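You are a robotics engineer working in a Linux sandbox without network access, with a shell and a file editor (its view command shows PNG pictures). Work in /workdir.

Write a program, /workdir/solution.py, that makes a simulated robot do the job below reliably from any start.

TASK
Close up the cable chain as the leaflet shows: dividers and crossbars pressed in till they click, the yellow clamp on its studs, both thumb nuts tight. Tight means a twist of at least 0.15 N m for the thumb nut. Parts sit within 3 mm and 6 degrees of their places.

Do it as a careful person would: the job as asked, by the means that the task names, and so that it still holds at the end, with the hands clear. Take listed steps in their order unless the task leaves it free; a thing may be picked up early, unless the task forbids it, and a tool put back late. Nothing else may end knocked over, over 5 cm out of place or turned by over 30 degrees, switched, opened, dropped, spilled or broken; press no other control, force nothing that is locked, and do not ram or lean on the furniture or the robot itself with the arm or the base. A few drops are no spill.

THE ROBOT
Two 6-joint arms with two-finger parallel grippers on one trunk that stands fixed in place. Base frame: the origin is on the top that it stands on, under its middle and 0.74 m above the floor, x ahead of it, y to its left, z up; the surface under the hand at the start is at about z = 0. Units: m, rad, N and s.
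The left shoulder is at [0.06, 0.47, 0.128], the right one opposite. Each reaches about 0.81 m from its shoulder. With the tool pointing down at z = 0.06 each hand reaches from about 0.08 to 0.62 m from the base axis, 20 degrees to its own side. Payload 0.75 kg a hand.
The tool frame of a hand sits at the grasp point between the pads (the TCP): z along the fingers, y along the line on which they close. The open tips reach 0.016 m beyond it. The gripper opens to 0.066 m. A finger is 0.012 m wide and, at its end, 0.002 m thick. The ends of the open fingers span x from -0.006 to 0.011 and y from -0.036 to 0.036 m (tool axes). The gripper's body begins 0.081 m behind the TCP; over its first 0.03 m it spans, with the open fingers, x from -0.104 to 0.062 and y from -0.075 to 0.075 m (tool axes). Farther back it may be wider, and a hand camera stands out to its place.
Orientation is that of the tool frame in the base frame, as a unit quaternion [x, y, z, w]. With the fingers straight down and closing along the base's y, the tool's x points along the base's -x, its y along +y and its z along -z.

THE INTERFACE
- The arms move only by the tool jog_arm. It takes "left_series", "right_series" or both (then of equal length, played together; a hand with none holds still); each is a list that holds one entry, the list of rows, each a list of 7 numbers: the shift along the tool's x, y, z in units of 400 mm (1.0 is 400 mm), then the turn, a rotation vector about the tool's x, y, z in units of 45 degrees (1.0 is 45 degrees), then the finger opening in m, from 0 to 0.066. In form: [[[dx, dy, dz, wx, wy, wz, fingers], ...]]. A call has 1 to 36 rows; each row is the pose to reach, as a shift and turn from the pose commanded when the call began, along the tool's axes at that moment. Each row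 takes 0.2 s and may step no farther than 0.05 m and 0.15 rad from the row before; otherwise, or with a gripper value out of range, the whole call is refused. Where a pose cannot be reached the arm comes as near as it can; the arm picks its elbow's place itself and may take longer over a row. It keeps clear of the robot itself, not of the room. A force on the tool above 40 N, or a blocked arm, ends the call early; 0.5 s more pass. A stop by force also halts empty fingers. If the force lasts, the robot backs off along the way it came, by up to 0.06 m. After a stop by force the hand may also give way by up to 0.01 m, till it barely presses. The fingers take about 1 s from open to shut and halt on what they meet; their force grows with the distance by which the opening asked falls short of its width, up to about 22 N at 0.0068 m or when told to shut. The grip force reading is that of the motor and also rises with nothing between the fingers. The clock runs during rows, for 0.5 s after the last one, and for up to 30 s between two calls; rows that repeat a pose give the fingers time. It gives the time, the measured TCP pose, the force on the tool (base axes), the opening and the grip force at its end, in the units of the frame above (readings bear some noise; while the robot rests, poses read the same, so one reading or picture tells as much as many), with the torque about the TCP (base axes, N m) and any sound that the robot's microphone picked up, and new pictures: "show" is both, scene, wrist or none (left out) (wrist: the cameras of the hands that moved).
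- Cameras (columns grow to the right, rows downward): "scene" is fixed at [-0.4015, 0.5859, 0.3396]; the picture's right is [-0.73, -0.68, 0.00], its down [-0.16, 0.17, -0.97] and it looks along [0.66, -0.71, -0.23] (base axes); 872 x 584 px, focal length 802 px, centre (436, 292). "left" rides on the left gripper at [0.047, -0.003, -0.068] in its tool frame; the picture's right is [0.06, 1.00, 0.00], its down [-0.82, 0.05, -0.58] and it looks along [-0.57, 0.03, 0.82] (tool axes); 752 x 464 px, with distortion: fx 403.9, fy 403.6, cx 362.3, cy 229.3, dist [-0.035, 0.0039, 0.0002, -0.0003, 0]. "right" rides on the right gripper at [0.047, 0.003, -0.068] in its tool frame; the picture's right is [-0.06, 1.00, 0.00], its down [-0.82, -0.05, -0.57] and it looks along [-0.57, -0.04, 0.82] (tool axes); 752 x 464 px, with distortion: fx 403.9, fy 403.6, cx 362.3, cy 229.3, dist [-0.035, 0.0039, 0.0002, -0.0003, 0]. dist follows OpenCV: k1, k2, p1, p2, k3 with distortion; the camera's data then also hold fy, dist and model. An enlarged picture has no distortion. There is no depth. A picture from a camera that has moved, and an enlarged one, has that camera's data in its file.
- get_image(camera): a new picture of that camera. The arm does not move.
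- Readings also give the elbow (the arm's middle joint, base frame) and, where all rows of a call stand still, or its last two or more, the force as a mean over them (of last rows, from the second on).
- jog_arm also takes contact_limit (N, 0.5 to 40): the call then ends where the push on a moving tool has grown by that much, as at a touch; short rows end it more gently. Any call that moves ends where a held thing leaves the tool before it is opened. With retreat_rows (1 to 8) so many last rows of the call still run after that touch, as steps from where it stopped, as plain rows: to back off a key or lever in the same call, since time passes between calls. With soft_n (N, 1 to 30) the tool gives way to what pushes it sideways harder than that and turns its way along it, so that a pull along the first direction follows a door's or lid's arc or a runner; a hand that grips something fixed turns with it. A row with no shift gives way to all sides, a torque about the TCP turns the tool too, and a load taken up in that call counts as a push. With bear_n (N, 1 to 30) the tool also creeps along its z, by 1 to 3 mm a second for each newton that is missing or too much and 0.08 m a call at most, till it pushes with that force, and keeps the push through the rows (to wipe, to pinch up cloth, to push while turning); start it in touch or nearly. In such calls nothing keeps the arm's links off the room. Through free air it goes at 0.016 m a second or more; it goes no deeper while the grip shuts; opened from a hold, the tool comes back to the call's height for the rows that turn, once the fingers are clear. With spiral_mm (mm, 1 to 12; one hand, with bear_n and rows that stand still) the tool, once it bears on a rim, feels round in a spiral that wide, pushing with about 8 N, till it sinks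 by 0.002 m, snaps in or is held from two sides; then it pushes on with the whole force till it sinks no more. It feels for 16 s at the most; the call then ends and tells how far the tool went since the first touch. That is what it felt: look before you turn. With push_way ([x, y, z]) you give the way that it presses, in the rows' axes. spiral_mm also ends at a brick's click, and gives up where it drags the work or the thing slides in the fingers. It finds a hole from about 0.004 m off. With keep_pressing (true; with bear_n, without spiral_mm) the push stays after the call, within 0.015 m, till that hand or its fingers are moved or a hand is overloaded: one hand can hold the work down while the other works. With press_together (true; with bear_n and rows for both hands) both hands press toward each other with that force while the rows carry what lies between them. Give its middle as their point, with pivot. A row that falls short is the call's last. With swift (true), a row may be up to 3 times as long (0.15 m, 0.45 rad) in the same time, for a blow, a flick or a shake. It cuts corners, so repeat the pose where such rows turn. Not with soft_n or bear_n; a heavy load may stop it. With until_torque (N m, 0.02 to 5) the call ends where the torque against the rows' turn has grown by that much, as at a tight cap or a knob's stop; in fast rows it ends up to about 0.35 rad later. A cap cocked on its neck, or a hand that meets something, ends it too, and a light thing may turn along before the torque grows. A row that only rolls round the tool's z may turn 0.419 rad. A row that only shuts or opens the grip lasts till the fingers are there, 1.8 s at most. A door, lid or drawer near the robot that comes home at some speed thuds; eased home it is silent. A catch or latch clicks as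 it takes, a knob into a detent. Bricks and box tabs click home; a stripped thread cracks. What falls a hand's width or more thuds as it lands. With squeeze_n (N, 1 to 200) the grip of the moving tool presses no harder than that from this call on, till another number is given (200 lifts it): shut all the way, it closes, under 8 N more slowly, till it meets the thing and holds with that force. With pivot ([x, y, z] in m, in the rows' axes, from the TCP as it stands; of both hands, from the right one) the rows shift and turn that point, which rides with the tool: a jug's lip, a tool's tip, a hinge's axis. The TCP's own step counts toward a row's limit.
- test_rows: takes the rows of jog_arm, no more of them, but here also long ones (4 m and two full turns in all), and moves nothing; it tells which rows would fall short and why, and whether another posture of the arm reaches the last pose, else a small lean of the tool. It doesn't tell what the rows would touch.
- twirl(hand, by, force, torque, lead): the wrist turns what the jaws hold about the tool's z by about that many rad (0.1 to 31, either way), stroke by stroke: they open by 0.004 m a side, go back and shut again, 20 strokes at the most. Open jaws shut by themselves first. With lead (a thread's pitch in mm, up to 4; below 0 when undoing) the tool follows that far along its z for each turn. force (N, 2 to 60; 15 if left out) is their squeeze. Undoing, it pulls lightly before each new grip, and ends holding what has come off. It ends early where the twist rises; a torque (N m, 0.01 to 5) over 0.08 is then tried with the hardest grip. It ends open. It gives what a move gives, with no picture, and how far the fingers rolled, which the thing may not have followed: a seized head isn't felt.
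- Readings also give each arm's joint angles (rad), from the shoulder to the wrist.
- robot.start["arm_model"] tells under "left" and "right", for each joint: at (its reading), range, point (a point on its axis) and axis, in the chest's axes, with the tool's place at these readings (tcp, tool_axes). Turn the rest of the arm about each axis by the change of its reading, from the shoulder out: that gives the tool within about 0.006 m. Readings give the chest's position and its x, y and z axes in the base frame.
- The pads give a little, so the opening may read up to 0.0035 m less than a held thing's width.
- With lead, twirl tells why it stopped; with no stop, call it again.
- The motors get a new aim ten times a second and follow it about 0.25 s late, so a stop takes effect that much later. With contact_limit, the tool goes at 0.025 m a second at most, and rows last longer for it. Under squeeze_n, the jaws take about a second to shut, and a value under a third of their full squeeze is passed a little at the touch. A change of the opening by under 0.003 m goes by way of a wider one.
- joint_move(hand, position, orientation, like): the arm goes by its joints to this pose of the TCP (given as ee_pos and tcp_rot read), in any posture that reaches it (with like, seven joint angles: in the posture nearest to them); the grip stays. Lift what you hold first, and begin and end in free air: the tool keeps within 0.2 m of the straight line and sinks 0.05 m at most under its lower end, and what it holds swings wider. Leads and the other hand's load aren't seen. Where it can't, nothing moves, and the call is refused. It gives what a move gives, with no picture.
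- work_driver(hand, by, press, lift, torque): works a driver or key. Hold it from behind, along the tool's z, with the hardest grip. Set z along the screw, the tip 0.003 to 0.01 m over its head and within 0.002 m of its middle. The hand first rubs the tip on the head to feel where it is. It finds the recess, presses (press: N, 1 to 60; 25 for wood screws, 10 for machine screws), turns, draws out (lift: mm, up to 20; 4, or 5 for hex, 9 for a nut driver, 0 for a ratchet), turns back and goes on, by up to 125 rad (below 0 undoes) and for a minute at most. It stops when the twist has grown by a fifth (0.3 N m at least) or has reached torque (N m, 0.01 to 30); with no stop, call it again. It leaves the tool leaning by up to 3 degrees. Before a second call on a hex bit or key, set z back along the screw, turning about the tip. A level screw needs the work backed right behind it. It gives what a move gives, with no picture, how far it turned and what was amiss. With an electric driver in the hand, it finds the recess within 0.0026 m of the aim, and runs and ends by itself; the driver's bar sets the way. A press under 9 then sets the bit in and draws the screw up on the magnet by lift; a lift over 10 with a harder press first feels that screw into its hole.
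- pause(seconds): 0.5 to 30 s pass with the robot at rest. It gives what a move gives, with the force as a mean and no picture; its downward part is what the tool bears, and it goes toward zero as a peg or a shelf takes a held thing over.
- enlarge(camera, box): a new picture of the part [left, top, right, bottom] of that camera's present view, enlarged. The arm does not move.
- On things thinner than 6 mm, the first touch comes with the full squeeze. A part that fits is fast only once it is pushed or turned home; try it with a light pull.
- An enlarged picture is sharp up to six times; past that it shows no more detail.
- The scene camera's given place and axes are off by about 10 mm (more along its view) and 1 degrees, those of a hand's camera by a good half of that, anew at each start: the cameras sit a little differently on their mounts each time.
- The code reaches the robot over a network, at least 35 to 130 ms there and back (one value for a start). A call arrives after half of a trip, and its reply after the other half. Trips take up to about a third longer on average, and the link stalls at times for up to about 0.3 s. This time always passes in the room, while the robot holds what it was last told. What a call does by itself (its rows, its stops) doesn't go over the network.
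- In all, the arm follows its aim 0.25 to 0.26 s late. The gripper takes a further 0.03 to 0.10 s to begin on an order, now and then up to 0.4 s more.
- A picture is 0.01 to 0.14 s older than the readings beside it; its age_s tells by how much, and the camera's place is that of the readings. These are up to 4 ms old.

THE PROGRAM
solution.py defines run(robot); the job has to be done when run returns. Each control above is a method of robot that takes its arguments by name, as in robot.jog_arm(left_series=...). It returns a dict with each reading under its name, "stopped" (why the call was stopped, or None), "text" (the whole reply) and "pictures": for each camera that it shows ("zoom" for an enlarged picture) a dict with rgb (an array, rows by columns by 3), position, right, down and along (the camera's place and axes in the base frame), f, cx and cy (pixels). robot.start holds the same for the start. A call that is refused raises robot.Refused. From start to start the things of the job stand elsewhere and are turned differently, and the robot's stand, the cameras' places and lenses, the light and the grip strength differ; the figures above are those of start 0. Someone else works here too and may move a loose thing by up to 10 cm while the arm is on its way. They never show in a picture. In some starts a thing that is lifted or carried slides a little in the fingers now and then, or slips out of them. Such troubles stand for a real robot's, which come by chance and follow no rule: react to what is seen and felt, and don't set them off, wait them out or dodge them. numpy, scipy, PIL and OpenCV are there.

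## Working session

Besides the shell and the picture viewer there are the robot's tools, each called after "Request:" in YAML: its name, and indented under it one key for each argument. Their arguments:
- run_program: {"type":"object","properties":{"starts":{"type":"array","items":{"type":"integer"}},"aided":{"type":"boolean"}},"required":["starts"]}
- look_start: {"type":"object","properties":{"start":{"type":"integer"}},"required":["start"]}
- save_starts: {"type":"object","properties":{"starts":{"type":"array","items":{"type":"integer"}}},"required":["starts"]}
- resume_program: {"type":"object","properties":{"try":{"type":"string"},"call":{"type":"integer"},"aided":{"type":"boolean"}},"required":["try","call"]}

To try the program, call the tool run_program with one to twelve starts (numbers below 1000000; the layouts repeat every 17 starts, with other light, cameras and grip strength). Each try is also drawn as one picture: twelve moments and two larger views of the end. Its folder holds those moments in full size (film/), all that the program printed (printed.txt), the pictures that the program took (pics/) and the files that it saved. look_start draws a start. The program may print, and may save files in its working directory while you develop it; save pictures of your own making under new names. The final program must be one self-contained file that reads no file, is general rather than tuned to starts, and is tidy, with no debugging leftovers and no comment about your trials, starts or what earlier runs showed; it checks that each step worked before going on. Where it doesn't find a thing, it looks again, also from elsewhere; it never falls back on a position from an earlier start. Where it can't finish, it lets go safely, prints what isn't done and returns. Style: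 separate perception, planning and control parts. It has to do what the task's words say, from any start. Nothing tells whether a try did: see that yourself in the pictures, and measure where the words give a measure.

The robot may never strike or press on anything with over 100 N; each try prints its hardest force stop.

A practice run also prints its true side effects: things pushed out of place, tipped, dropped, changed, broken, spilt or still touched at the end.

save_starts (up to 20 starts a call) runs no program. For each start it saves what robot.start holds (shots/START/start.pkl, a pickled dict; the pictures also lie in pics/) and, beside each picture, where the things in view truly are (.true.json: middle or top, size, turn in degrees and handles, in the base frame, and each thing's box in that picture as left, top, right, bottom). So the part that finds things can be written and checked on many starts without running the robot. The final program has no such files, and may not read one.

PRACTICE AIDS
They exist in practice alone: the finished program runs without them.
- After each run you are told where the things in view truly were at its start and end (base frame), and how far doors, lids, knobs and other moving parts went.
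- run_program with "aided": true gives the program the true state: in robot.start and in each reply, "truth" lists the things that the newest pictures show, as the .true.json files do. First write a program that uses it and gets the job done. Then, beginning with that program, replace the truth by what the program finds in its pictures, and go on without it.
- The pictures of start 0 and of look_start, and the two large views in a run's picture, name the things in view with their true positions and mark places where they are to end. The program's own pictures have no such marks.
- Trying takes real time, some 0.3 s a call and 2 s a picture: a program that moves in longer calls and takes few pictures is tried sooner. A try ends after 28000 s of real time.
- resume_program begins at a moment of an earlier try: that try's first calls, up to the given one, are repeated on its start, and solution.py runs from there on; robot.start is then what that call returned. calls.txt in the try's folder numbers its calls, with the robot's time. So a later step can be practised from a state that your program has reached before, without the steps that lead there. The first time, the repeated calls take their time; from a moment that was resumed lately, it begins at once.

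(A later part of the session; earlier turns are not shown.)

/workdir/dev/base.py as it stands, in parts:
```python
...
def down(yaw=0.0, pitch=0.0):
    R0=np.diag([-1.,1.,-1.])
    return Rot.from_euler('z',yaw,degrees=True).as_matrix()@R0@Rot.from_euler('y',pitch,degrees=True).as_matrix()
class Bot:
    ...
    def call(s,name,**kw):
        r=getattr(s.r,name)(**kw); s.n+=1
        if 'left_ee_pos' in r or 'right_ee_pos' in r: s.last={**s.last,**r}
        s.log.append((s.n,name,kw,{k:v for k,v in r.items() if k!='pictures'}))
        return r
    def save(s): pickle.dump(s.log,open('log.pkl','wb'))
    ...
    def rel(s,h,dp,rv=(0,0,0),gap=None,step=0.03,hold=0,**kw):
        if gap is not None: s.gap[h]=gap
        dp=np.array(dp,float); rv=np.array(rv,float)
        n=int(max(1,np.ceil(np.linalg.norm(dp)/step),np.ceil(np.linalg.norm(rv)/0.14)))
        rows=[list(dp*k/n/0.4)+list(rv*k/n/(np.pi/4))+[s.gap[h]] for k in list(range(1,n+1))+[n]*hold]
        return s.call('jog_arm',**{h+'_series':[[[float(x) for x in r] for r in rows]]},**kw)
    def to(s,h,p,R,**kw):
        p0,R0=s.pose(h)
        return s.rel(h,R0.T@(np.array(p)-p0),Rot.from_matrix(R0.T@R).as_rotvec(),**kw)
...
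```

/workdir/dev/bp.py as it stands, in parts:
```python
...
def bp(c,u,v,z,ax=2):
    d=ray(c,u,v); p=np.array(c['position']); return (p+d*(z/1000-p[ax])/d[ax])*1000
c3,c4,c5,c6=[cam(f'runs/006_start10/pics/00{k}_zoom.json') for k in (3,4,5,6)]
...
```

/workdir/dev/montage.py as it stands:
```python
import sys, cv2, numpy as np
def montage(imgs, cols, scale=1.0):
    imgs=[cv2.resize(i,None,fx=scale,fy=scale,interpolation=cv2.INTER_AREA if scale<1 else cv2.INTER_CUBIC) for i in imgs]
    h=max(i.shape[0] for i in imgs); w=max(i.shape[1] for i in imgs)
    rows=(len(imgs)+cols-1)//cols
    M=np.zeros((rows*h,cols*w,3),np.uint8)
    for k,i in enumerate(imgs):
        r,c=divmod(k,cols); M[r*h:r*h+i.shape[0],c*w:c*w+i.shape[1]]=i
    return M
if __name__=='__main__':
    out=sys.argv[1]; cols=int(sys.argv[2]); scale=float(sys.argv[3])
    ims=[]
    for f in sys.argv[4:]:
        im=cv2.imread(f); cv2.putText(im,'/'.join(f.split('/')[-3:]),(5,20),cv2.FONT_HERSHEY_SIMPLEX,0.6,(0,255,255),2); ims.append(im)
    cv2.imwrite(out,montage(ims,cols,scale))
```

```bash
mkdir -p /workdir/dev/src; cd /workdir/dev; cat > src/a_head.py <<'EOF'
"""Close up a cable chain: dividers, crossbars, hose clamp and thumb nuts.

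The arms are soft and read their own pose only roughly, so every precise move is steered by the
hand cameras: solid models of the parts are fitted to the edges in a picture, and the hand is
moved by the difference between where a part is and where it belongs.
"""
import cv2
import numpy as np
from scipy.spatial.transform import Rotation

MM = 0.001


# ======================================================================================
# Geometry: poses are 4 x 4 matrices
# ======================================================================================

def pose(position=(0, 0, 0), rotvec=(0, 0, 0)):
    t = np.eye(4)
    t[:3, :3] = Rotation.from_rotvec(rotvec).as_matrix()
    t[:3, 3] = position
    return t


def shift(x=0.0, y=0.0, z=0.0):
    return pose((x, y, z))


def turn(x=0.0, y=0.0, z=0.0):
    """A turn by a rotation vector in degrees."""
    return pose(rotvec=np.radians([x, y, z]))


def inverse(t):
    back = np.eye(4)
    back[:3, :3] = t[:3, :3].T
    back[:3, 3] = -t[:3, :3].T @ t[:3, 3]
    return back


def carry(t, points):
    return np.asarray(points) @ t[:3, :3].T + t[:3, 3]


def rotvec_of(t):
    return Rotation.from_matrix(t[:3, :3]).as_rotvec()


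def twist_of(t):
    return np.r_[t[:3, 3], rotvec_of(t)]


def apart(a, b):
    """Distance and angle in degrees between two poses."""
    between = inverse(a) @ b
    return np.linalg.norm(between[:3, 3]), np.degrees(np.linalg.norm(rotvec_of(between)))


def heading(t):
    """Direction in degrees of a pose's x axis, seen from above."""
    return np.degrees(np.arctan2(t[1, 0], t[0, 0]))


def wrap(angle, period=360.0):
    return (angle + period / 2) % period - period / 2


def unit(v):
    return v / np.maximum(np.linalg.norm(v, axis=-1, keepdims=True), 1e-12)


EOF
cat > src/b_solid.py <<'EOF'
# ======================================================================================
# Solid models
# ======================================================================================

# Typical colours of the materials; every picture gets its own gain and colour cast on top.
COLOURS = {
    'table': (115, 135, 115), 'plate': (58, 56, 58), 'grey': (140, 134, 138),
    'floor': (115, 110, 114), 'hole': (28, 28, 28), 'red': (150, 28, 28),
    'green': (48, 130, 80), 'blue': (45, 78, 140), 'brass': (160, 115, 25),
    'yellow': (195, 155, 38), 'steel': (155, 148, 146), 'stud': (120, 110, 100),
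    'pin': (95, 88, 84), 'rack': (175, 165, 150), 'orange': (180, 92, 35),
    'finger': (26, 25, 22), 'nut': (58, 55, 55), 'unknown': (100, 100, 100),
}
MATERIAL = {name: index for index, name in enumerate(COLOURS)}


class Solid:
    """A convex body between two matching rings of corners, given in mm."""

    def __init__(self, material, ring_a, ring_b, smooth=False):
        self.material = MATERIAL[material]
        self.corners = np.vstack([ring_a, ring_b]) * MM
        count = len(ring_a)
        ring = np.arange(count)
        after = (ring + 1) % count
        faces = [[i, j, j + count, i + count] for i, j in zip(ring, after)] + [ring, ring + count]
        middle = self.corners.mean(0)
        self.normals, self.offsets = np.zeros((count + 2, 3)), np.zeros(count + 2)
        for k, face in enumerate(faces):
            points = self.corners[face]
            centre = points.mean(0)
            normal = unit(np.cross(points - centre, np.roll(points, -1, 0) - centre).sum(0))
            self.normals[k] = normal * np.sign(normal @ (centre - middle))
            self.offsets[k] = self.normals[k] @ centre
        self.ends = self.corners[np.vstack([np.c_[ring, after], np.c_[ring, after] + count,
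                                            np.c_[after, after + count]])]
        self.sides = np.vstack([np.c_[ring, np.full(count, count)],
                                np.c_[ring, np.full(count, count + 1)], np.c_[ring, after]])
        self.sharp = np.r_[np.ones(2 * count, bool), np.full(count, not smooth)]


def prism(material, outline, axis, low, high, smooth=False):
    outline = np.asarray(outline, float)
    return Solid(material, np.insert(outline, axis, low, 1), np.insert(outline, axis, high, 1),
                 smooth)


def box(material, x, y, z):
    return prism(material, [(x[0], y[0]), (x[1], y[0]), (x[1], y[1]), (x[0], y[1])], 2, *z)


def rod(material, centre, radius, axis, low, high, corners=20):
    angles = np.arange(corners) * 2 * np.pi / corners
    outline = centre + radius * np.c_[np.cos(angles), np.sin(angles)]
    return prism(material, outline, axis, low, high, smooth=True)


def around(centre, size):
    return centre - size / 2, centre + size / 2


class Model:
    """A rigid thing made of solids."""

    def __init__(self, solids):
        self.solids = solids
        self.ends = np.vstack([s.ends for s in solids])
        self.sharp = np.concatenate([s.sharp for s in solids])
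        self.owner = np.concatenate([np.full(len(s.ends), k) for k, s in enumerate(solids)])
        self.side_normals = np.vstack([s.normals[s.sides] for s in solids])
        self.corners = np.vstack([s.corners for s in solids])
        self.first_corner = np.cumsum([0] + [len(s.corners) for s in solids[:-1]])

    def __add__(self, other):
        return Model(self.solids + other.solids)


EOF
cat > geo.py <<'EOF'
G=dict(pitch=60, inner=50, outer=57, top=54, notch=7.5, notchz=48, toothw=18.5, shoulder=42.5, chamf=1.0,
       disc_r=21, disc_x=60, disc_z=27, pin_r=6.3, pin_x=61, floor_w=29.5, floor_z=10, floor_lo=2, slot_x=16.8, slot_w=5.1, slot_l=15.2,
       hose_x=33.4, hose_z=20, hose_r=8, hose_a=198, hose_b=-250.5, b1_r=8.8, b1_l=13, b2_r=6.2, b2_l=24,
       stud_x=58, stud_y=-214.5, stud_top=50, stud_r=3, yb_x=71.5, yb_w=23, yb_z=19, pl_x=75, pl_a=-181, pl_b=-262, pl_z=3,
       tab_x=74, tab_w=28, tab_z=3, br_a=-180, br_b=-198, br_z=43, br_i=51, br_o=56,
       cb_w=22, cb_l=49, cb_t=14, cb_top=54, cb_lo=46, 
       rack_x=-150, rack_w=33, rack_l=125, rack_z=12, rack_L=138, rack_b=3, dv_w=13, dv_t=2, dv_top=48, dv_c=3, dv_p=44)
def station(g, dividers=True):
    from types import SimpleNamespace as NS
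    g=NS(**g); S=[]
    for k in range(6):
        y=(2.5-k)*g.pitch; h=g.pitch/2-0.2
        tn=g.toothw+(h-g.toothw)*(g.top-g.notchz)/(g.top-g.shoulder)
        for s in (-1,1):
            S.append(prism('plate',[(y-g.toothw,0),(y+g.toothw,0),(y+h,g.top-g.shoulder),(y+h,g.shoulder),(y+tn,g.notchz),(y-tn,g.notchz),(y-h,g.shoulder),(y-h,g.top-g.shoulder)],0,s*g.inner,s*g.outer))
            for t in (-1,1):
                S.append(prism('plate',[(y+t*g.notch,g.notchz),(y+t*tn,g.notchz),(y+t*g.toothw,g.top),(y+t*(g.notch+g.chamf),g.top),(y+t*g.notch,g.top-g.chamf)],0,s*g.inner,s*g.outer))
            S.append(rod('plate',(y-g.pitch/2,g.disc_z),g.disc_r,0,s*g.outer,s*g.disc_x))
            S.append(rod('pin',(y-g.pitch/2,g.disc_z),g.pin_r,0,s*g.disc_x,s*g.pin_x,12))
            if k%2: S.append(box('hole',around(s*g.slot_x,g.slot_w),around(y,g.slot_l),(g.floor_z-1,g.floor_z+0.01)))
        S.append(box('floor',(-g.inner,g.inner),around(y,g.floor_w),(g.floor_lo,g.floor_z)))
    for m,x in (('blue',-g.hose_x),('green',0),('red',g.hose_x)):
        S.append(rod(m,(x,g.hose_z),g.hose_r,1,g.hose_b,g.hose_a))
        for y,s in ((g.hose_a,1),(g.hose_b,-1)):
            S.append(rod('brass',(x,g.hose_z),g.b1_r,1,y,y+s*g.b1_l))
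            S.append(rod('brass',(x,g.hose_z),g.b2_r,1,y+s*g.b1_l,y+s*g.b2_l))
    S.append(box('yellow',(-g.yb_x,g.yb_x),around(g.stud_y,g.yb_w),(g.pl_z,g.yb_z)))
    S.append(box('steel',(-g.pl_x,g.pl_x),(g.pl_b,g.pl_a),(0,g.pl_z)))
    for s in (-1,1):
        S.append(rod('stud',(s*g.stud_x,g.stud_y),g.stud_r,2,g.yb_z,g.stud_top,12))
        S.append(box('steel',(s*g.outer,s*g.tab_x),around(2.5*g.pitch,g.tab_w),(0,g.tab_z)))
        S.append(box('steel',(s*g.br_i,s*g.br_o),(g.br_b,g.br_a),(g.pl_z,g.br_z)))
        S.append(box('grey',(s*g.cb_l,s*g.outer),around(2.5*g.pitch,g.cb_t),(g.notchz,g.cb_top)))
    S.append(box('grey',(-g.cb_l,g.cb_l),around(2.5*g.pitch,g.cb_w),(g.cb_lo,g.cb_top)))
    S.append(box('rack',around(g.rack_x,g.rack_w),(-g.rack_l,g.rack_l),(g.rack_b,g.rack_z)))
    S.append(box('rack',around(g.rack_x,g.rack_w),(-g.rack_L,g.rack_L),(0,g.rack_b)))
    if dividers:
      for k in range(6):
        y=(2.5-k)*g.dv_p; x=g.rack_x
        S.append(prism('orange',[(x-g.dv_w,g.rack_z),(x+g.dv_w,g.rack_z),(x+g.dv_w,g.dv_top-g.dv_c),(x+g.dv_w-g.dv_c,g.dv_top),(x-g.dv_w+g.dv_c,g.dv_top),(x-g.dv_w,g.dv_top-g.dv_c)],1,y-g.dv_t,y+g.dv_t))
    return Model(S)
EOF
cat > src/d_vision.py <<'EOF'
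# ======================================================================================
# Perception: cameras, ray casting and fitting models to pictures
# ======================================================================================

PALETTE = np.log(np.array(list(COLOURS.values()), float) + 12)
LUMINANCE = np.ones(3) / 3


class Picture:
    """One picture with its lens and the pose that its camera is said to have."""

    def __init__(self, data):
        self.rgb = np.asarray(data['rgb']).astype(np.float32)
        self.height, self.width = self.rgb.shape[:2]
        self.focal = np.array([data['f'], data.get('fy', data['f'])], float)
        self.centre = np.array([data['cx'], data['cy']], float) - 0.5
        self.k1, self.k2, self.p1, self.p2, self.k3 = data.get('dist', np.zeros(5))
        axes = np.column_stack([data['right'], data['down'], data['along']])
        self.stated = pose(data['position'], Rotation.from_matrix(axes).as_rotvec())
        self.soft = cv2.GaussianBlur(self.rgb, (0, 0), 0.7)

    def _distort(self, xy):
        x, y = xy[..., 0], xy[..., 1]
        r2 = np.minimum(x * x + y * y, 2.5)
        radial = 1 + r2 * (self.k1 + r2 * (self.k2 + r2 * self.k3))
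        return np.stack([x * radial + 2 * self.p1 * x * y + self.p2 * (r2 + 2 * x * x),
                         y * radial + 2 * self.p2 * x * y + self.p1 * (r2 + 2 * y * y)], -1)

    def project(self, points):
        xy = points[..., :2] / np.maximum(points[..., 2:], 0.005)
        return self._distort(xy) * self.focal + self.centre

    def rays(self, pixels):
        """Directions with unit depth through the given pixels."""
        seen = (np.asarray(pixels, float) - self.centre) / self.focal
        xy = seen.copy()
        for _ in range(4):
            xy += seen - self._distort(xy)
        return np.concatenate([xy, np.ones_like(xy[..., :1])], -1)

    def holds(self, pixels, margin=0):
        return np.all((pixels >= margin)
                      & (pixels <= np.array([self.width, self.height]) - 1 - margin), -1)

    def colours(self, pixels, image=None):
        """Interpolated colours at an array (n, m, 2) of pixel positions."""
        return cv2.remap(self.soft if image is None else image, pixels.astype(np.float32), None,
                         cv2.INTER_LINEAR, borderMode=cv2.BORDER_REPLICATE)


class Hits:
    """What rays meet first among things, given as pairs of model and pose in the camera frame.

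    `ground` is a pose in the camera frame whose x-y plane is the table top.
    """

    def __init__(self, rays, things, ground):
        up = ground[:3, 2]
        slope = rays @ up
        self.depth = np.where(slope < -1e-3, ground[:3, 3] @ up / np.minimum(slope, -1e-3), 9.0)
        self.material = np.full(len(rays), MATERIAL['table'])
        self.normal = np.tile(up, (len(rays), 1))
        self.thing = np.full(len(rays), -1)
        self.solid = np.full(len(rays), -1)
        for index, (model, placed) in enumerate(things):
            self._cast(rays, index, model, placed)
        self.upward = self.normal @ up

    def _cast(self, rays, index, model, placed):
        eye = inverse(placed)[:3, 3]
        corners = carry(placed, model.corners)
        flat = corners[:, :2] / np.maximum(corners[:, 2:], 1e-4)
        lows = np.minimum.reduceat(flat, model.first_corner)
        highs = np.maximum.reduceat(flat, model.first_corner)
        farthest = np.maximum.reduceat(corners[:, 2], model.first_corner)
        x, y = rays[:, 0].copy(), rays[:, 1].copy()
        local = rays @ placed[:3, :3]
        for k, solid in enumerate(model.solids):
            if farthest[k] < 0.005:
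                continue
            near = np.flatnonzero((x >= lows[k, 0]) & (x <= highs[k, 0])
                                  & (y >= lows[k, 1]) & (y <= highs[k, 1]))
            if not len(near):
                continue
            slope = local[near] @ solid.normals.T
            slope[np.abs(slope) < 1e-12] = 1e-12
            reach = (solid.offsets - solid.normals @ eye) / slope
            entries = np.where(slope < 0, reach, -np.inf)
            entry = entries.max(1)
            hit = ((entry < np.where(slope > 0, reach, np.inf).min(1)) & (entry > 0)
                   & (entry < self.depth[near]))
            near = near[hit]
            self.depth[near] = entry[hit]
            self.material[near] = solid.material
            self.normal[near] = solid.normals[entries[hit].argmax(1)] @ placed[:3, :3].T
            self.thing[near], self.solid[near] = index, k

    def expected(self):
        """Logarithm of the colour to expect: faces are darker the less they face the ceiling."""
        return PALETTE[self.material] + 0.55 * (np.clip(self.upward, 0, 1)[:, None] - 1)


class Outline:
    """Points on the visible edges of one thing, with the colours to expect on their two sides."""

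    def __init__(self, picture, things, ground, which=0, spacing=5.0, clear=2.0):
        model, placed = things[which]
        edge, along = self._spread(picture, model, placed, spacing)
        direction = model.ends[edge, 1] - model.ends[edge, 0]
        points = model.ends[edge, 0] + along[:, None] * direction
        seen = carry(placed, points)
        pixels = picture.project(seen)
        tangent = unit(picture.project(carry(placed, points + 1e-4 * unit(direction))) - pixels)
        normals = tangent[:, ::-1] * [1, -1]
        offsets = np.array([-clear, -0.3, 0.3, clear])
        hits = Hits(picture.rays(pixels + offsets[:, None, None] * normals).reshape(-1, 3),
                    things, ground)
        material, depth = hits.material.reshape(4, -1), hits.depth.reshape(4, -1)
        colour = hits.expected().reshape(4, -1, 3)
        own = ((hits.thing.reshape(4, -1) == which)
               & (hits.solid.reshape(4, -1) == model.owner[edge]))
        keep = ((own[1] | own[2]) & (np.minimum(depth[1], depth[2]) > seen[:, 2] - 3 * MM)
                & (material[0] == material[1]) & (material[2] == material[3])
                & (np.abs(colour[0] - colour[1]).max(1) < 0.25)
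                & (np.abs(colour[2] - colour[3]).max(1) < 0.25)
                & (np.linalg.norm(colour[1] - colour[2], axis=1) > 0.4)
                & np.all(material != MATERIAL['unknown'], 0))
        for side in (1, 2):
            keep &= own[side] | (material[side] != MATERIAL['finger'])
        self.edge, self.along = edge[keep], along[keep]
        self.points, self.normals = points[keep], normals[keep]
        self.colours = colour[1:3, keep]
        self.materials = material[1:3, keep]

    @staticmethod
    def _spread(picture, model, placed, spacing):
        """Edge numbers and fractions along them for points about `spacing` pixels apart."""
        eye = inverse(placed)[:3, 3]
        facing = np.einsum('esk,ek->es', model.side_normals, eye - model.ends[:, 0]) > 0
        edges = np.flatnonzero(np.where(model.sharp, facing.any(1), facing.sum(1) == 1))
        ends = carry(placed, model.ends[edges])
        length = np.linalg.norm(ends[:, 1] - ends[:, 0], axis=1)
        probes = np.maximum(3, length / (0.4 * MM)).astype(int)
        edge = np.repeat(np.arange(len(edges)), probes)
        first = np.cumsum(probes) - probes
        along = (np.arange(len(edge)) - first[edge] + 0.5) / probes[edge]
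        points = ends[edge, 0] + along[:, None] * (ends[edge, 1] - ends[edge, 0])
        pixels = picture.project(points)
        steps = np.r_[0, np.linalg.norm(np.diff(pixels, axis=0), axis=1)]
        steps[first] = steps[first + 1]
        usable = (points[:, 2] > 0.02) & picture.holds(pixels, 4)
        marks = np.floor(np.cumsum(steps * usable) / spacing)
        chosen = np.r_[False, np.diff(marks) > 0]
        return edges[edge[chosen]], along[chosen]

    def match(self, picture, placed, reach):
        """Look up to `reach` pixels across each edge for the colour step that it should make.

        Returns the pixels found and a weight for each, zero where no such step is seen.
        """
        pixels = picture.project(carry(placed, self.points))
        offsets = np.arange(-reach - 3, reach + 3.1, 0.5)
        line = pixels[:, None] + offsets[None, :, None] * self.normals[:, None]
        aside = 1.2 * (self.normals[:, ::-1] * [1, -1])[:, None]
        profile = (picture.colours(line - aside) + picture.colours(line)
                   + picture.colours(line + aside)) / 3
        logs = np.log(profile + 12)
        before, after = logs[:, 2:-10], logs[:, 10:-2]
        cast = np.median(np.r_[logs[:, :len(offsets) // 2 - 3].mean(1) - self.colours[0],
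                               logs[:, len(offsets) // 2 + 4:].mean(1) - self.colours[1]], axis=0)
        wanted = self.colours[1] - self.colours[0]
        size = np.linalg.norm(wanted, axis=1)
        step = np.einsum('ntk,nk->nt', after - before, wanted / size[:, None])
        misfit = 0.0
        for seen, colour in ((before, self.colours[0]), (after, self.colours[1])):
            error = seen - (colour + cast)[:, None]
            light = error @ LUMINANCE
            misfit = misfit + (light / 0.7) ** 2 + ((error - light[..., None]) ** 2).sum(2) / 0.45 ** 2
        way = unit(np.exp(self.colours[1]) - np.exp(self.colours[0]))
        slope = np.einsum('ntk,nk->nt', profile[:, 7:-5] - profile[:, 5:-7], way)
        peak = np.zeros_like(slope, bool)
        peak[:, 1:-1] = (slope[:, 1:-1] >= slope[:, :-2]) & (slope[:, 1:-1] > slope[:, 2:])
        score = (np.clip(step / size[:, None], 0, 1) * np.exp(-misfit / 2)
                 * (peak & (slope > 2.0) & (step > 0.15)))
        best = (score * np.exp(-0.3 * (offsets[6:-6] / reach) ** 2)).argmax(1)
        best = np.clip(best, 1, slope.shape[1] - 2)
        rows = np.arange(len(best))
        a, b, c = slope[rows, best - 1], slope[rows, best], slope[rows, best + 1]
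        fine = np.clip(0.5 * (a - c) / np.minimum(a - 2 * b + c, -1e-6), -1, 1)
        found = pixels + (offsets[6:-6][best] + 0.5 * fine)[:, None] * self.normals
        weight = np.where(score[rows, best] > 0.06, np.clip(b / 12, 0.1, 1), 0.0)
        return found, weight * picture.holds(found, 2)


class Fit:
    """The pose of a thing in the camera frame, and how well the picture bears it out."""

    def __init__(self, placed, support=0.0, count=0, spread=np.full(6, np.inf)):
        self.placed, self.support, self.count, self.spread = placed, support, count, spread


def settle(picture, outline, placed, guess, slack, found, weight, scale):
    """Gauss-Newton steps that bring the outline onto the pixels found, robust to outliers."""
    prior = np.diag(1 / np.square(slack))
    for _ in range(4):
        seen = carry(placed, outline.points)
        error = np.einsum('nk,nk->n', picture.project(seen) - found, outline.normals)
        across = outline.normals * picture.focal / seen[:, 2:]
        pull = np.c_[across, -(across * seen[:, :2]).sum(1) / seen[:, 2]] @ placed[:3, :3]
        jacobian = np.c_[pull, np.cross(outline.points, pull)]
        trust = weight / (1 + (error / scale) ** 2) ** 2 / max(1.0, scale) ** 2
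        normal = jacobian.T @ (jacobian * trust[:, None]) + prior
        step = -np.linalg.solve(normal, jacobian.T @ (trust * error)
                                + prior @ twist_of(inverse(guess) @ placed))
        placed = placed @ pose(step[:3], step[3:])
    return placed, error, np.sqrt(np.diag(np.linalg.inv(normal)))


def fit_edges(picture, model, guess, slack, others=(), ground=None, reaches=(12, 6, 3),
              start=None, spacing=5.0):
    """Fit a model's pose in the camera frame to the edges in a picture.

    `slack` tells how far (m and rad, in the model's axes) the pose may lie from `guess`.
    Without `ground` the table is the model's own x-y plane.
    """
    placed = guess if start is None else start
    for reach in reaches:
        outline = Outline(picture, [(model, placed), *others],
                          placed if ground is None else ground, spacing=spacing)
        if len(outline.points) < 8:
            return Fit(guess)
        for narrowing in (0.6, 0.3):
            found, weight = outline.match(picture, placed, reach)
            placed, error, spread = settle(picture, outline, placed, guess, slack, found, weight,
                                           max(0.8, reach * narrowing))
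    agree = (weight > 0) & (np.abs(error) < 1.0)
    return Fit(placed, agree.mean(), int(agree.sum()), spread)


EOF
cat > lib.py <<'EOF'
import glob, json, pickle, os, sys, time
D=os.path.dirname(os.path.abspath(__file__))
for f in sorted(glob.glob(D+'/src/*.py')):
    exec(compile(open(f).read(),f,'exec'))
exec(open(D+'/geo.py').read())
from montage import montage
np.set_printoptions(precision=2,suppress=True,linewidth=220)
def load(f):
    d=json.load(open(f.replace('.png','.json'))); d['rgb']=cv2.imread(f)[:,:,::-1]; p=Picture(d); p.name=f; return p
def overlay(pic,things,ground,which=(0,),scale=2,reach=3):
    im=cv2.resize(np.clip(pic.rgb[:,:,::-1],0,255).astype(np.uint8),None,fx=scale,fy=scale,interpolation=cv2.INTER_CUBIC)
    for w in which:
        o=Outline(pic,things,ground,w,spacing=4)
        if not len(o.points): continue
        px=pic.project(carry(things[w][1],o.points)); fo,we=o.match(pic,things[w][1],reach)
        for p,f,wt in zip(px,fo,we):
            e=np.linalg.norm(p-f); c=(0,0,255) if wt==0 else (0,255,0) if e<1 else (0,255,255)
            cv2.circle(im,tuple(int(round(x*16)) for x in (p+0.5)*scale-0.5),int(16*max(1,scale*0.6)),c,-1,cv2.LINE_AA,4)
    return im
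def render(pic,things,ground,step=2):
    u,v=np.meshgrid(np.arange(0,pic.width,step),np.arange(0,pic.height,step))
    h=Hits(pic.rays(np.stack([u,v],-1).reshape(-1,2)),things,ground)
    return (np.exp(h.expected())-12).reshape(u.shape+(3,))[:,:,::-1].clip(0,255).astype(np.uint8)
def tw(t): v=twist_of(t); return np.r_[v[:3]*1000,np.degrees(v[3:])]
EOF
cat > t1.py <<'EOF'
from lib import *
M=station(G)
ims=[]
for f,c in [('../runs/006_start10/pics/004_zoom.png',(0.305,-0.075)),('../runs/006_start10/pics/005_zoom.png',(0.305,-0.075))]:
    p=load(f); g=inverse(p.stated)@shift(c[0]+0.010,c[1]+0.006,0)
    t=time.time(); r=fit_edges(p,M,g,[.02,.02,.02,.02,.02,.02],reaches=(24,12,6,3)); print(time.time()-t,r.support,r.count,tw(inverse(g)@r.placed))
    ims.append(overlay(p,[(M,r.placed)],r.placed,scale=1)); ims.append(render(p,[(M,r.placed)],r.placed,1))
cv2.imwrite('../pics/m1.png',montage(ims,2))
EOF
python3 t1.py
```

```text
0.34466123580932617 0.39276257722859664 890 [ 1.31 -1.36 -5.46  0.24  0.44 -0.03]
0.3015265464782715 0.32978230662343677 712 [-0.13 -0.35 -1.67  0.02  0.28 -0.22]
```

View /workdir/pics/m1.png

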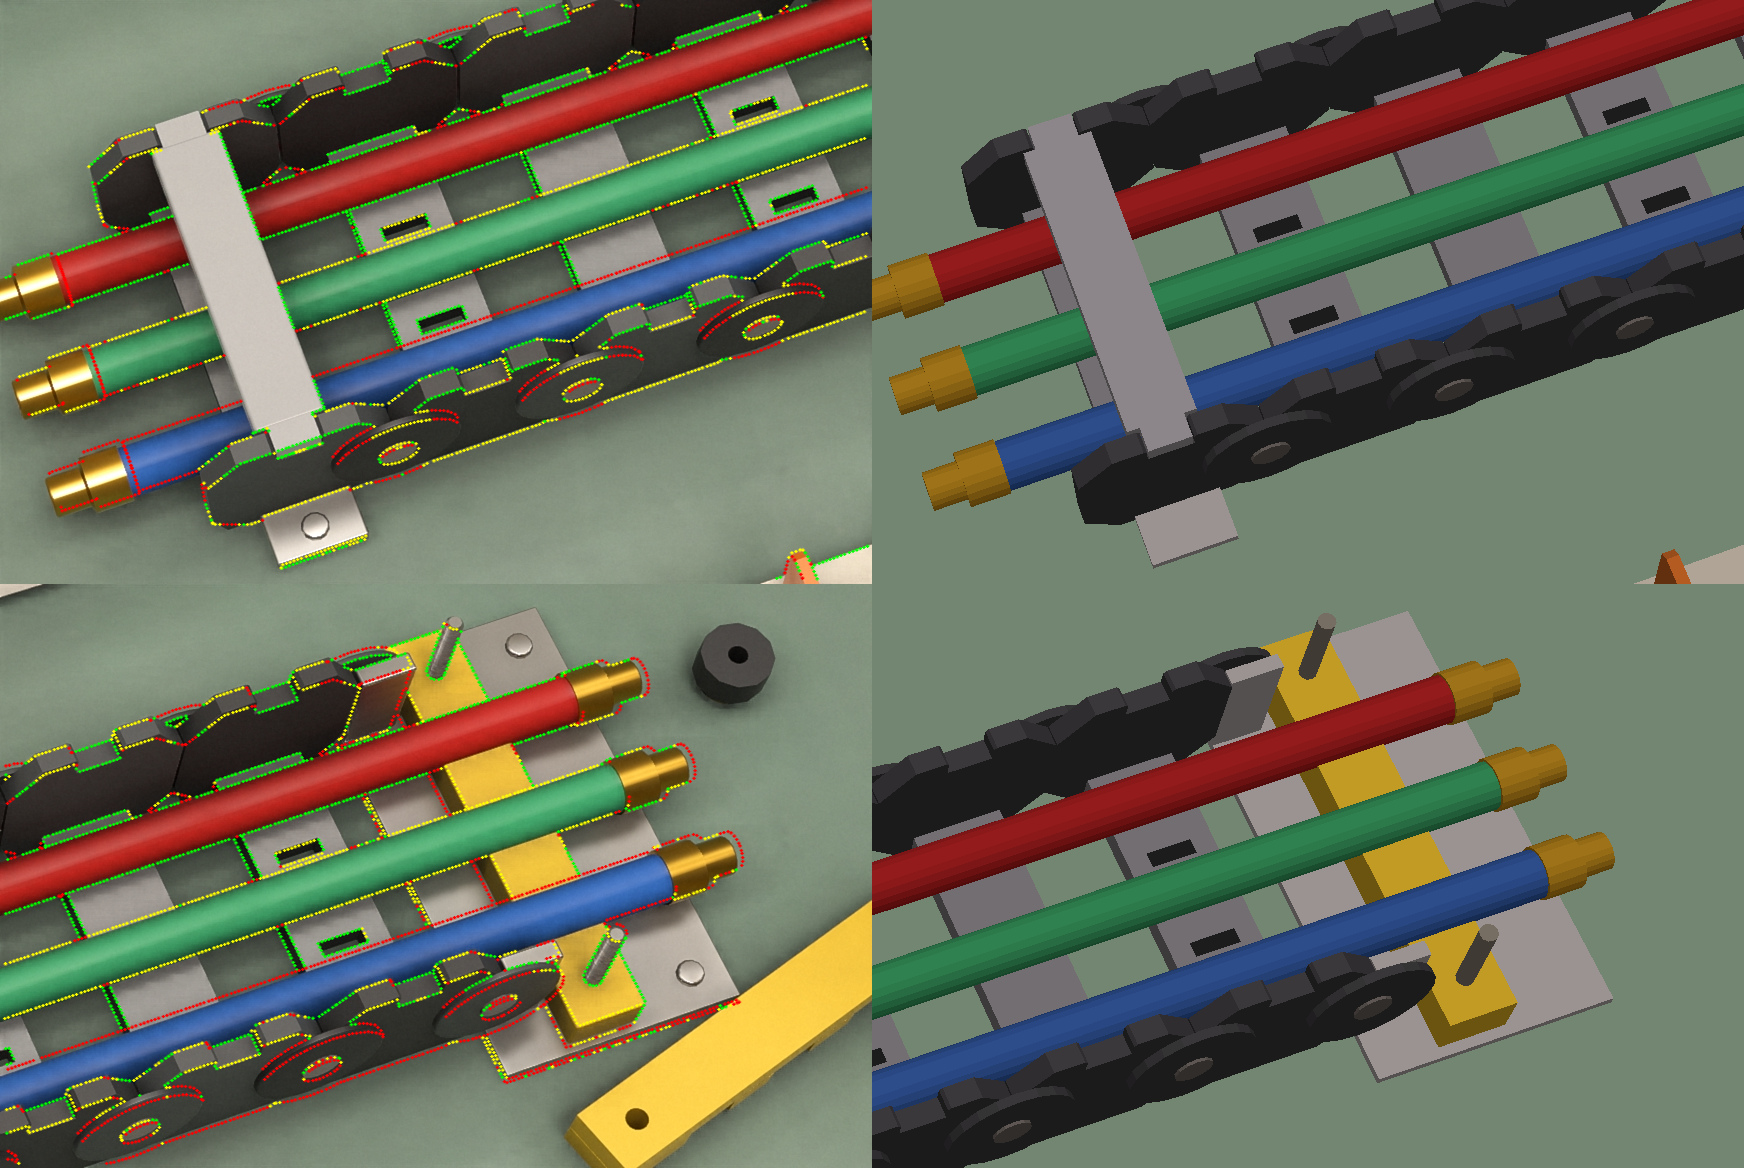

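```bash
cd /workdir; cat dev/base.py > solution.py; cat >> solution.py <<'EOF'
def run(robot):
    b=Bot(robot)
    cam=robot.start['pictures']['scene']
    def z(p,size):
        d=np.array(p)-cam['position']; zz=d@cam['along']
        u=cam['cx']+cam['f']*(d@cam['right'])/zz; v=cam['cy']+cam['f']*(d@cam['down'])/zz
        w=cam['f']*size/zz/2; h=w*584/872
        try: b.call('enlarge',camera='scene',box=[int(max(0,u-w)),int(max(0,v-h)),int(min(872,u+w)),int(min(584,v+h))])
        except Exception as e: print(e)
    b.to('left',[0.35,0.5,0.2],down(0)); b.to('left',[0.3,0.55,0.1],down(60))
    b.to('right',[0.3,-0.42,0.25],down(0)); b.to('right',[0.13,-0.2,0.1],down(-45))
    for g in (0.066,0.045,0.024,0.008,0.0):
        for h in ('left','right'):
            r=b.rel(h,[0,0,0],gap=g,hold=6,show='wrist'); print(h,g,r[h+'_finger_gap'],r[h+'_finger_force'])
    b.rel('right',[0,0,0],gap=0.024,hold=6)
    a=np.degrees(np.arctan2(-0.2-cam['position'][1],0.13-cam['position'][0]))
    for yaw in (a,a-90,a+45):
        b.to('right',[0.13,-0.2,0.1],down(yaw)); b.to('right',[0.13,-0.2,0.1],down(yaw))
        z([0.13,-0.2,0.17],0.36); print(b.pose('right'))
    b.save()
EOF
```

```text
(no output)
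```

Request:
run_program:
  starts: [4]
  aided: true

```text
start 4: the program ran to its end; ended at 47 s after 24 calls; force stops 0; side effects: none; picture: runs/007_start4/film.png
truly, at the start (base frame, m): hose clamp middle [0.427, -0.059, 0.009], turned 0.0 degrees; hose divider middle [0.205, 0.135, 0.026], turned 0.0 degrees; hose divider middle [0.205, 0.091, 0.026], turned 0.0 degrees; hose divider middle [0.205, 0.047, 0.026], turned 0.0 degrees; hose divider middle [0.205, 0.003, 0.026], turned 0.0 degrees; hose divider middle [0.205, -0.041, 0.026], turned 0.0 degrees; hose divider middle [0.205, -0.085, 0.026], turned 0.0 degrees; crossbar middle [0.126, 0.343, 0.004], turned 11.0 degrees; crossbar middle [0.259, 0.356, 0.012], turned 0.0 degrees; crossbar middle [0.306, 0.356, 0.012], turned -2.0 degrees; crossbar middle [0.352, 0.358, 0.012], turned -1.0 degrees; crossbar middle [0.476, 0.34, 0.004], turned -10.0 degrees; thumb nut middle [0.292, -0.293, 0.008], turned -153.0 degrees; thumb nut middle [0.118, -0.039, 0.008], turned -16.0 degrees; cable chain leaflet middle [0.591, -0.024, 0.133], turned -90.0 degrees
truly, at the end (base frame, m): hose divider middle [0.205, 0.135, 0.026], turned 0.0 degrees; hose divider middle [0.205, 0.091, 0.026], turned 0.0 degrees; hose divider middle [0.205, 0.047, 0.026], turned 0.0 degrees; hose divider middle [0.205, 0.003, 0.026], turned 0.0 degrees; hose divider middle [0.205, -0.041, 0.026], turned 0.0 degrees; hose divider middle [0.205, -0.085, 0.026], turned 0.0 degrees; crossbar middle [0.126, 0.343, 0.004], turned 11.0 degrees; crossbar middle [0.259, 0.356, 0.012], turned 0.0 degrees; crossbar middle [0.306, 0.356, 0.012], turned -2.0 degrees; crossbar middle [0.352, 0.358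, 0.012], turned -1.0 degrees; crossbar middle [0.476, 0.34, 0.004], turned -10.0 degrees; thumb nut middle [0.292, -0.293, 0.008], turned -153.0 degrees; thumb nut middle [0.118, -0.039, 0.008], turned -16.0 degrees
left 0.066 0.0661 0.1
right 0.066 0.0661 0.0
left 0.045 0.045 0.0
right 0.045 0.045 0.1
left 0.024 0.0239 0.1
right 0.024 0.0239 0.1
left 0.008 0.0079 0.0
right 0.008 0.0079 0.0
left 0.0 0.0 26.0
right 0.0 0.0 25.4
(array([ 0.1296, -0.2013,  0.099 ]), array([[-0.8164, -0.5775, -0.0013],
       [-0.5775,  0.8164, -0.0025],
       [ 0.0025, -0.0013, -1.    ]]))
(array([ 0.1311, -0.2002,  0.1003]), array([[-0.5562,  0.831 ,  0.0018],
       [ 0.831 ,  0.5562, -0.0009],
       [-0.0018,  0.0009, -1.    ]]))
(array([ 0.1299, -0.1984,  0.1003]), array([[-0.1733, -0.9849,  0.0031],
       [-0.9849,  0.1733,  0.0026],
       [-0.0031, -0.0026, -1.    ]]))
```

```bash
cd /workdir; ls runs/007_start4/pics/*.png | xargs -n1 basename | tr '\n' ' '; python3 dev/montage.py pics/m1.png 2 1.0 $(ls runs/007_start4/pics/*left.png | tail -5) $(ls runs/007_start4/pics/*zoom.png)
```

```text
000_left.png 000_right.png 000_scene.png 007_left.png 008_right.png 009_left.png 011_right.png 012_left.png 013_right.png 015_left.png 016_right.png 017_left.png 019_right.png 024_zoom.png 027_zoom.png 031_zoom.png 
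```

View /workdir/pics/m1.png

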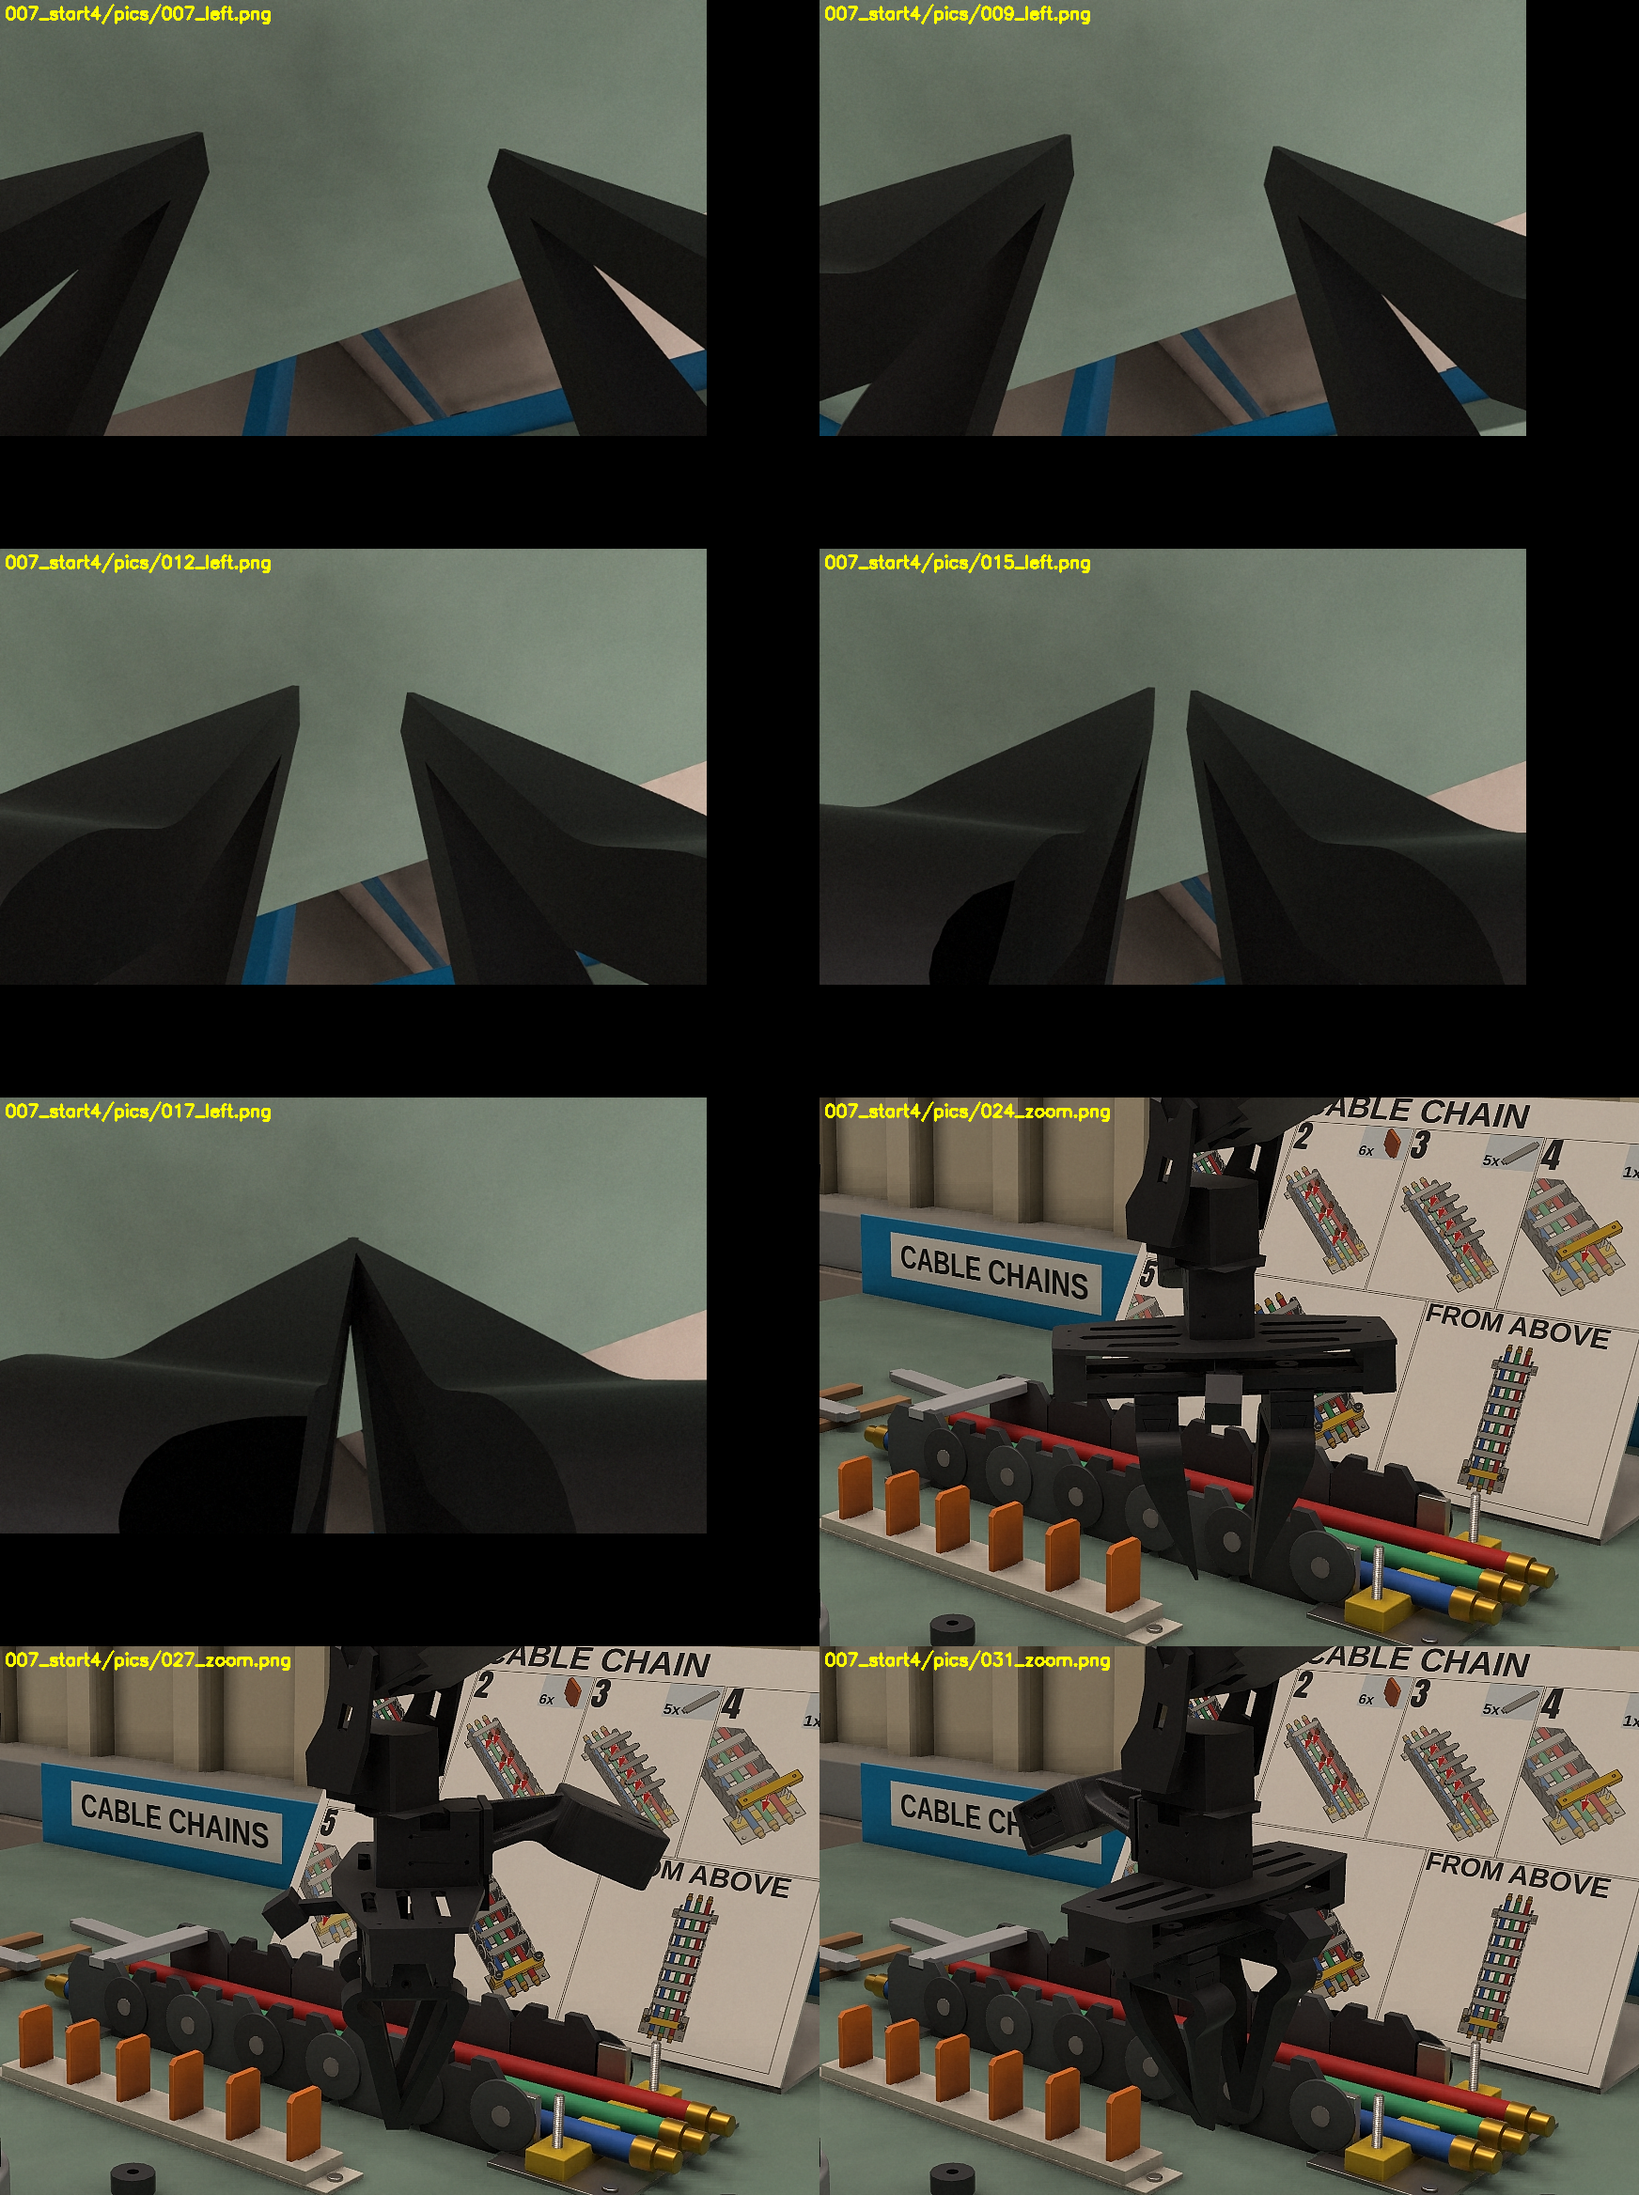

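```bash
cd /workdir/dev; cat > fing.py <<'EOF'
from lib import *
from scipy.optimize import least_squares
F=dict(x0=-6,x1=6,a=0.0,t=1.6,X0=-24,X1=24,b=2.5,B=22)
def fingers(gap,f):
    S=[]
    for s in (-1,1):
        h=gap/2
        S.append(Solid('finger',[(f['x0'],s*(h+f['a']),16),(f['x1'],s*(h+f['a']),16),(f['x1'],s*(h+f['a']+f['t']),16),(f['x0'],s*(h+f['a']+f['t']),16)],
             [(f['X0'],s*(h+f['b']),-40),(f['X1'],s*(h+f['b']),-40),(f['X1'],s*(h+f['B']),-40),(f['X0'],s*(h+f['B']),-40)]))
    return Model(S)
def nominal(h):
    s=1 if h=='left' else -1
    ax=np.column_stack([[0.06*s,0.9982,0],[-0.8165,0.049*s,-0.575],[-0.574,0.0345*s,0.818]])
    return pose((0.047,-0.003*s,-0.0676),Rotation.from_matrix(ax).as_rotvec())
if __name__=='__main__':
    data=[]
    for h,ns in (('left',(7,9,12,15)),('right',(8,11,13,16))):
        for n,g in zip(ns,(66.1,45,23.9,7.9)): data.append((h,g,load(f'../runs/007_start4/pics/{n:03d}_{h}.png')))
    T={h:inverse(nominal(h)) for h in ('left','right')}
    gr=lambda h: T[h]@shift(0,0,0.1)@turn(180,0,0)
    keys=['a','t','X0','X1','b','B']
    for it,reach in enumerate((40,30,20,10,5,3,3)):
        obs=[]
        for h,g,p in data:
            o=Outline(p,[(fingers(g,F),T[h])],gr(h)); fo,w=o.match(p,T[h],reach); w=w*(o.points[:,2]>-0.03)*(o.materials==0).any(0); obs.append((o,fo,w))
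        def res(x):
            f=dict(F,**dict(zip(keys,x[12:]))); r=[]
            TT={'left':T['left']@pose(x[:3]/1000,x[3:6]/100),'right':T['right']@pose(x[6:9]/1000,x[9:12]/100)}
            for (h,g,p),(o,fo,w) in zip(data,obs):
                m=fingers(g,f); X=m.ends[o.edge,0]*(1-o.along[:,None])+m.ends[o.edge,1]*o.along[:,None]
                r.append(((p.project(carry(TT[h],X))-fo)*o.normals).sum(1)*w)
            for h in TT: r.append(rotvec_of(nominal(h)@TT[h])*100)
            return np.concatenate(r)
        s=least_squares(res,np.r_[np.zeros(12),[F[k] for k in keys]],loss='cauchy',f_scale=max(0.5,reach/4)); x=s.x
        F.update(zip(keys,x[12:])); T={'left':T['left']@pose(x[:3]/1000,x[3:6]/100),'right':T['right']@pose(x[6:9]/1000,x[9:12]/100)}
        print(reach,np.median(np.abs(s.fun[s.fun!=0])),{k:round(float(v),2) for k,v in F.items()},[tw(inverse(nominal(h))@inverse(T[h])) for h in T])
    cv2.imwrite('../pics/m1.png',montage([overlay(p,[(fingers(g,F),T[h])],gr(h),scale=1) for h,g,p in data[::1]],2))
EOF
python3 fing.py
```

```text
40 0.5103540951250487 {'x0': -6.0, 'x1': 6.0, 'a': 0.26, 't': 0.84, 'X0': -28.29, 'X1': 16.49, 'b': 6.17, 'B': 25.3} [array([-2.25,  4.1 ,  9.76,  1.41, -0.19,  0.21]), array([ 5.76,  5.57,  1.8 ,  1.52,  0.43, -0.9 ])]
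30 0.42666987226596564 {'x0': -6.0, 'x1': 6.0, 'a': 0.18, 't': -0.16, 'X0': -25.04, 'X1': 15.92, 'b': 5.78, 'B': 27.85} [array([-2.48,  2.68,  8.87,  0.06, -0.02,  0.13]), array([ 6.44,  4.73, -1.1 , -0.05,  0.01, -0.41])]
20 0.1732419016660327 {'x0': -6.0, 'x1': 6.0, 'a': 0.28, 't': 3.46, 'X0': -27.02, 'X1': 17.17, 'b': 6.32, 'B': 28.48} [array([-2.56,  0.37, 11.95, -0.03,  0.03,  0.12]), array([ 6.27,  2.32,  2.06, -0.18,  0.12, -0.4 ])]
10 0.2988602084183192 {'x0': -6.0, 'x1': 6.0, 'a': 0.22, 't': 1.36, 'X0': -24.77, 'X1': 16.67, 'b': 5.76, 'B': 27.88} [array([-2.65,  1.5 ,  9.68, -0.23,  0.08,  0.1 ]), array([ 6.19,  3.35, -0.34, -0.45,  0.16, -0.41])]
5 0.2989390285297171 {'x0': -6.0, 'x1': 6.0, 'a': 0.17, 't': -1.33, 'X0': -25.23, 'X1': 14.87, 'b': 5.56, 'B': 28.54} [array([-2.84,  3.57,  8.78,  0.33,  0.2 ,  0.14]), array([ 6.31,  5.41, -1.15,  0.04,  0.1 , -0.41])]
3 0.11342496709119754 {'x0': -6.0, 'x1': 6.0, 'a': 0.37, 't': 3.8, 'X0': -26.43, 'X1': 17.02, 'b': 6.06, 'B': 28.77} [array([-2.76,  0.48, 11.81,  0.12,  0.17,  0.13]), array([ 6.21,  2.31,  1.93, -0.13,  0.13, -0.43])]
3 0.12681818423107483 {'x0': -6.0, 'x1': 6.0, 'a': 0.32, 't': 3.22, 'X0': -26.51, 'X1': 17.04, 'b': 6.08, 'B': 28.29} [array([-2.76,  0.62, 11.55, -0.01,  0.17,  0.13]), array([ 6.24,  2.46,  1.66, -0.24,  0.12, -0.43])]
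```

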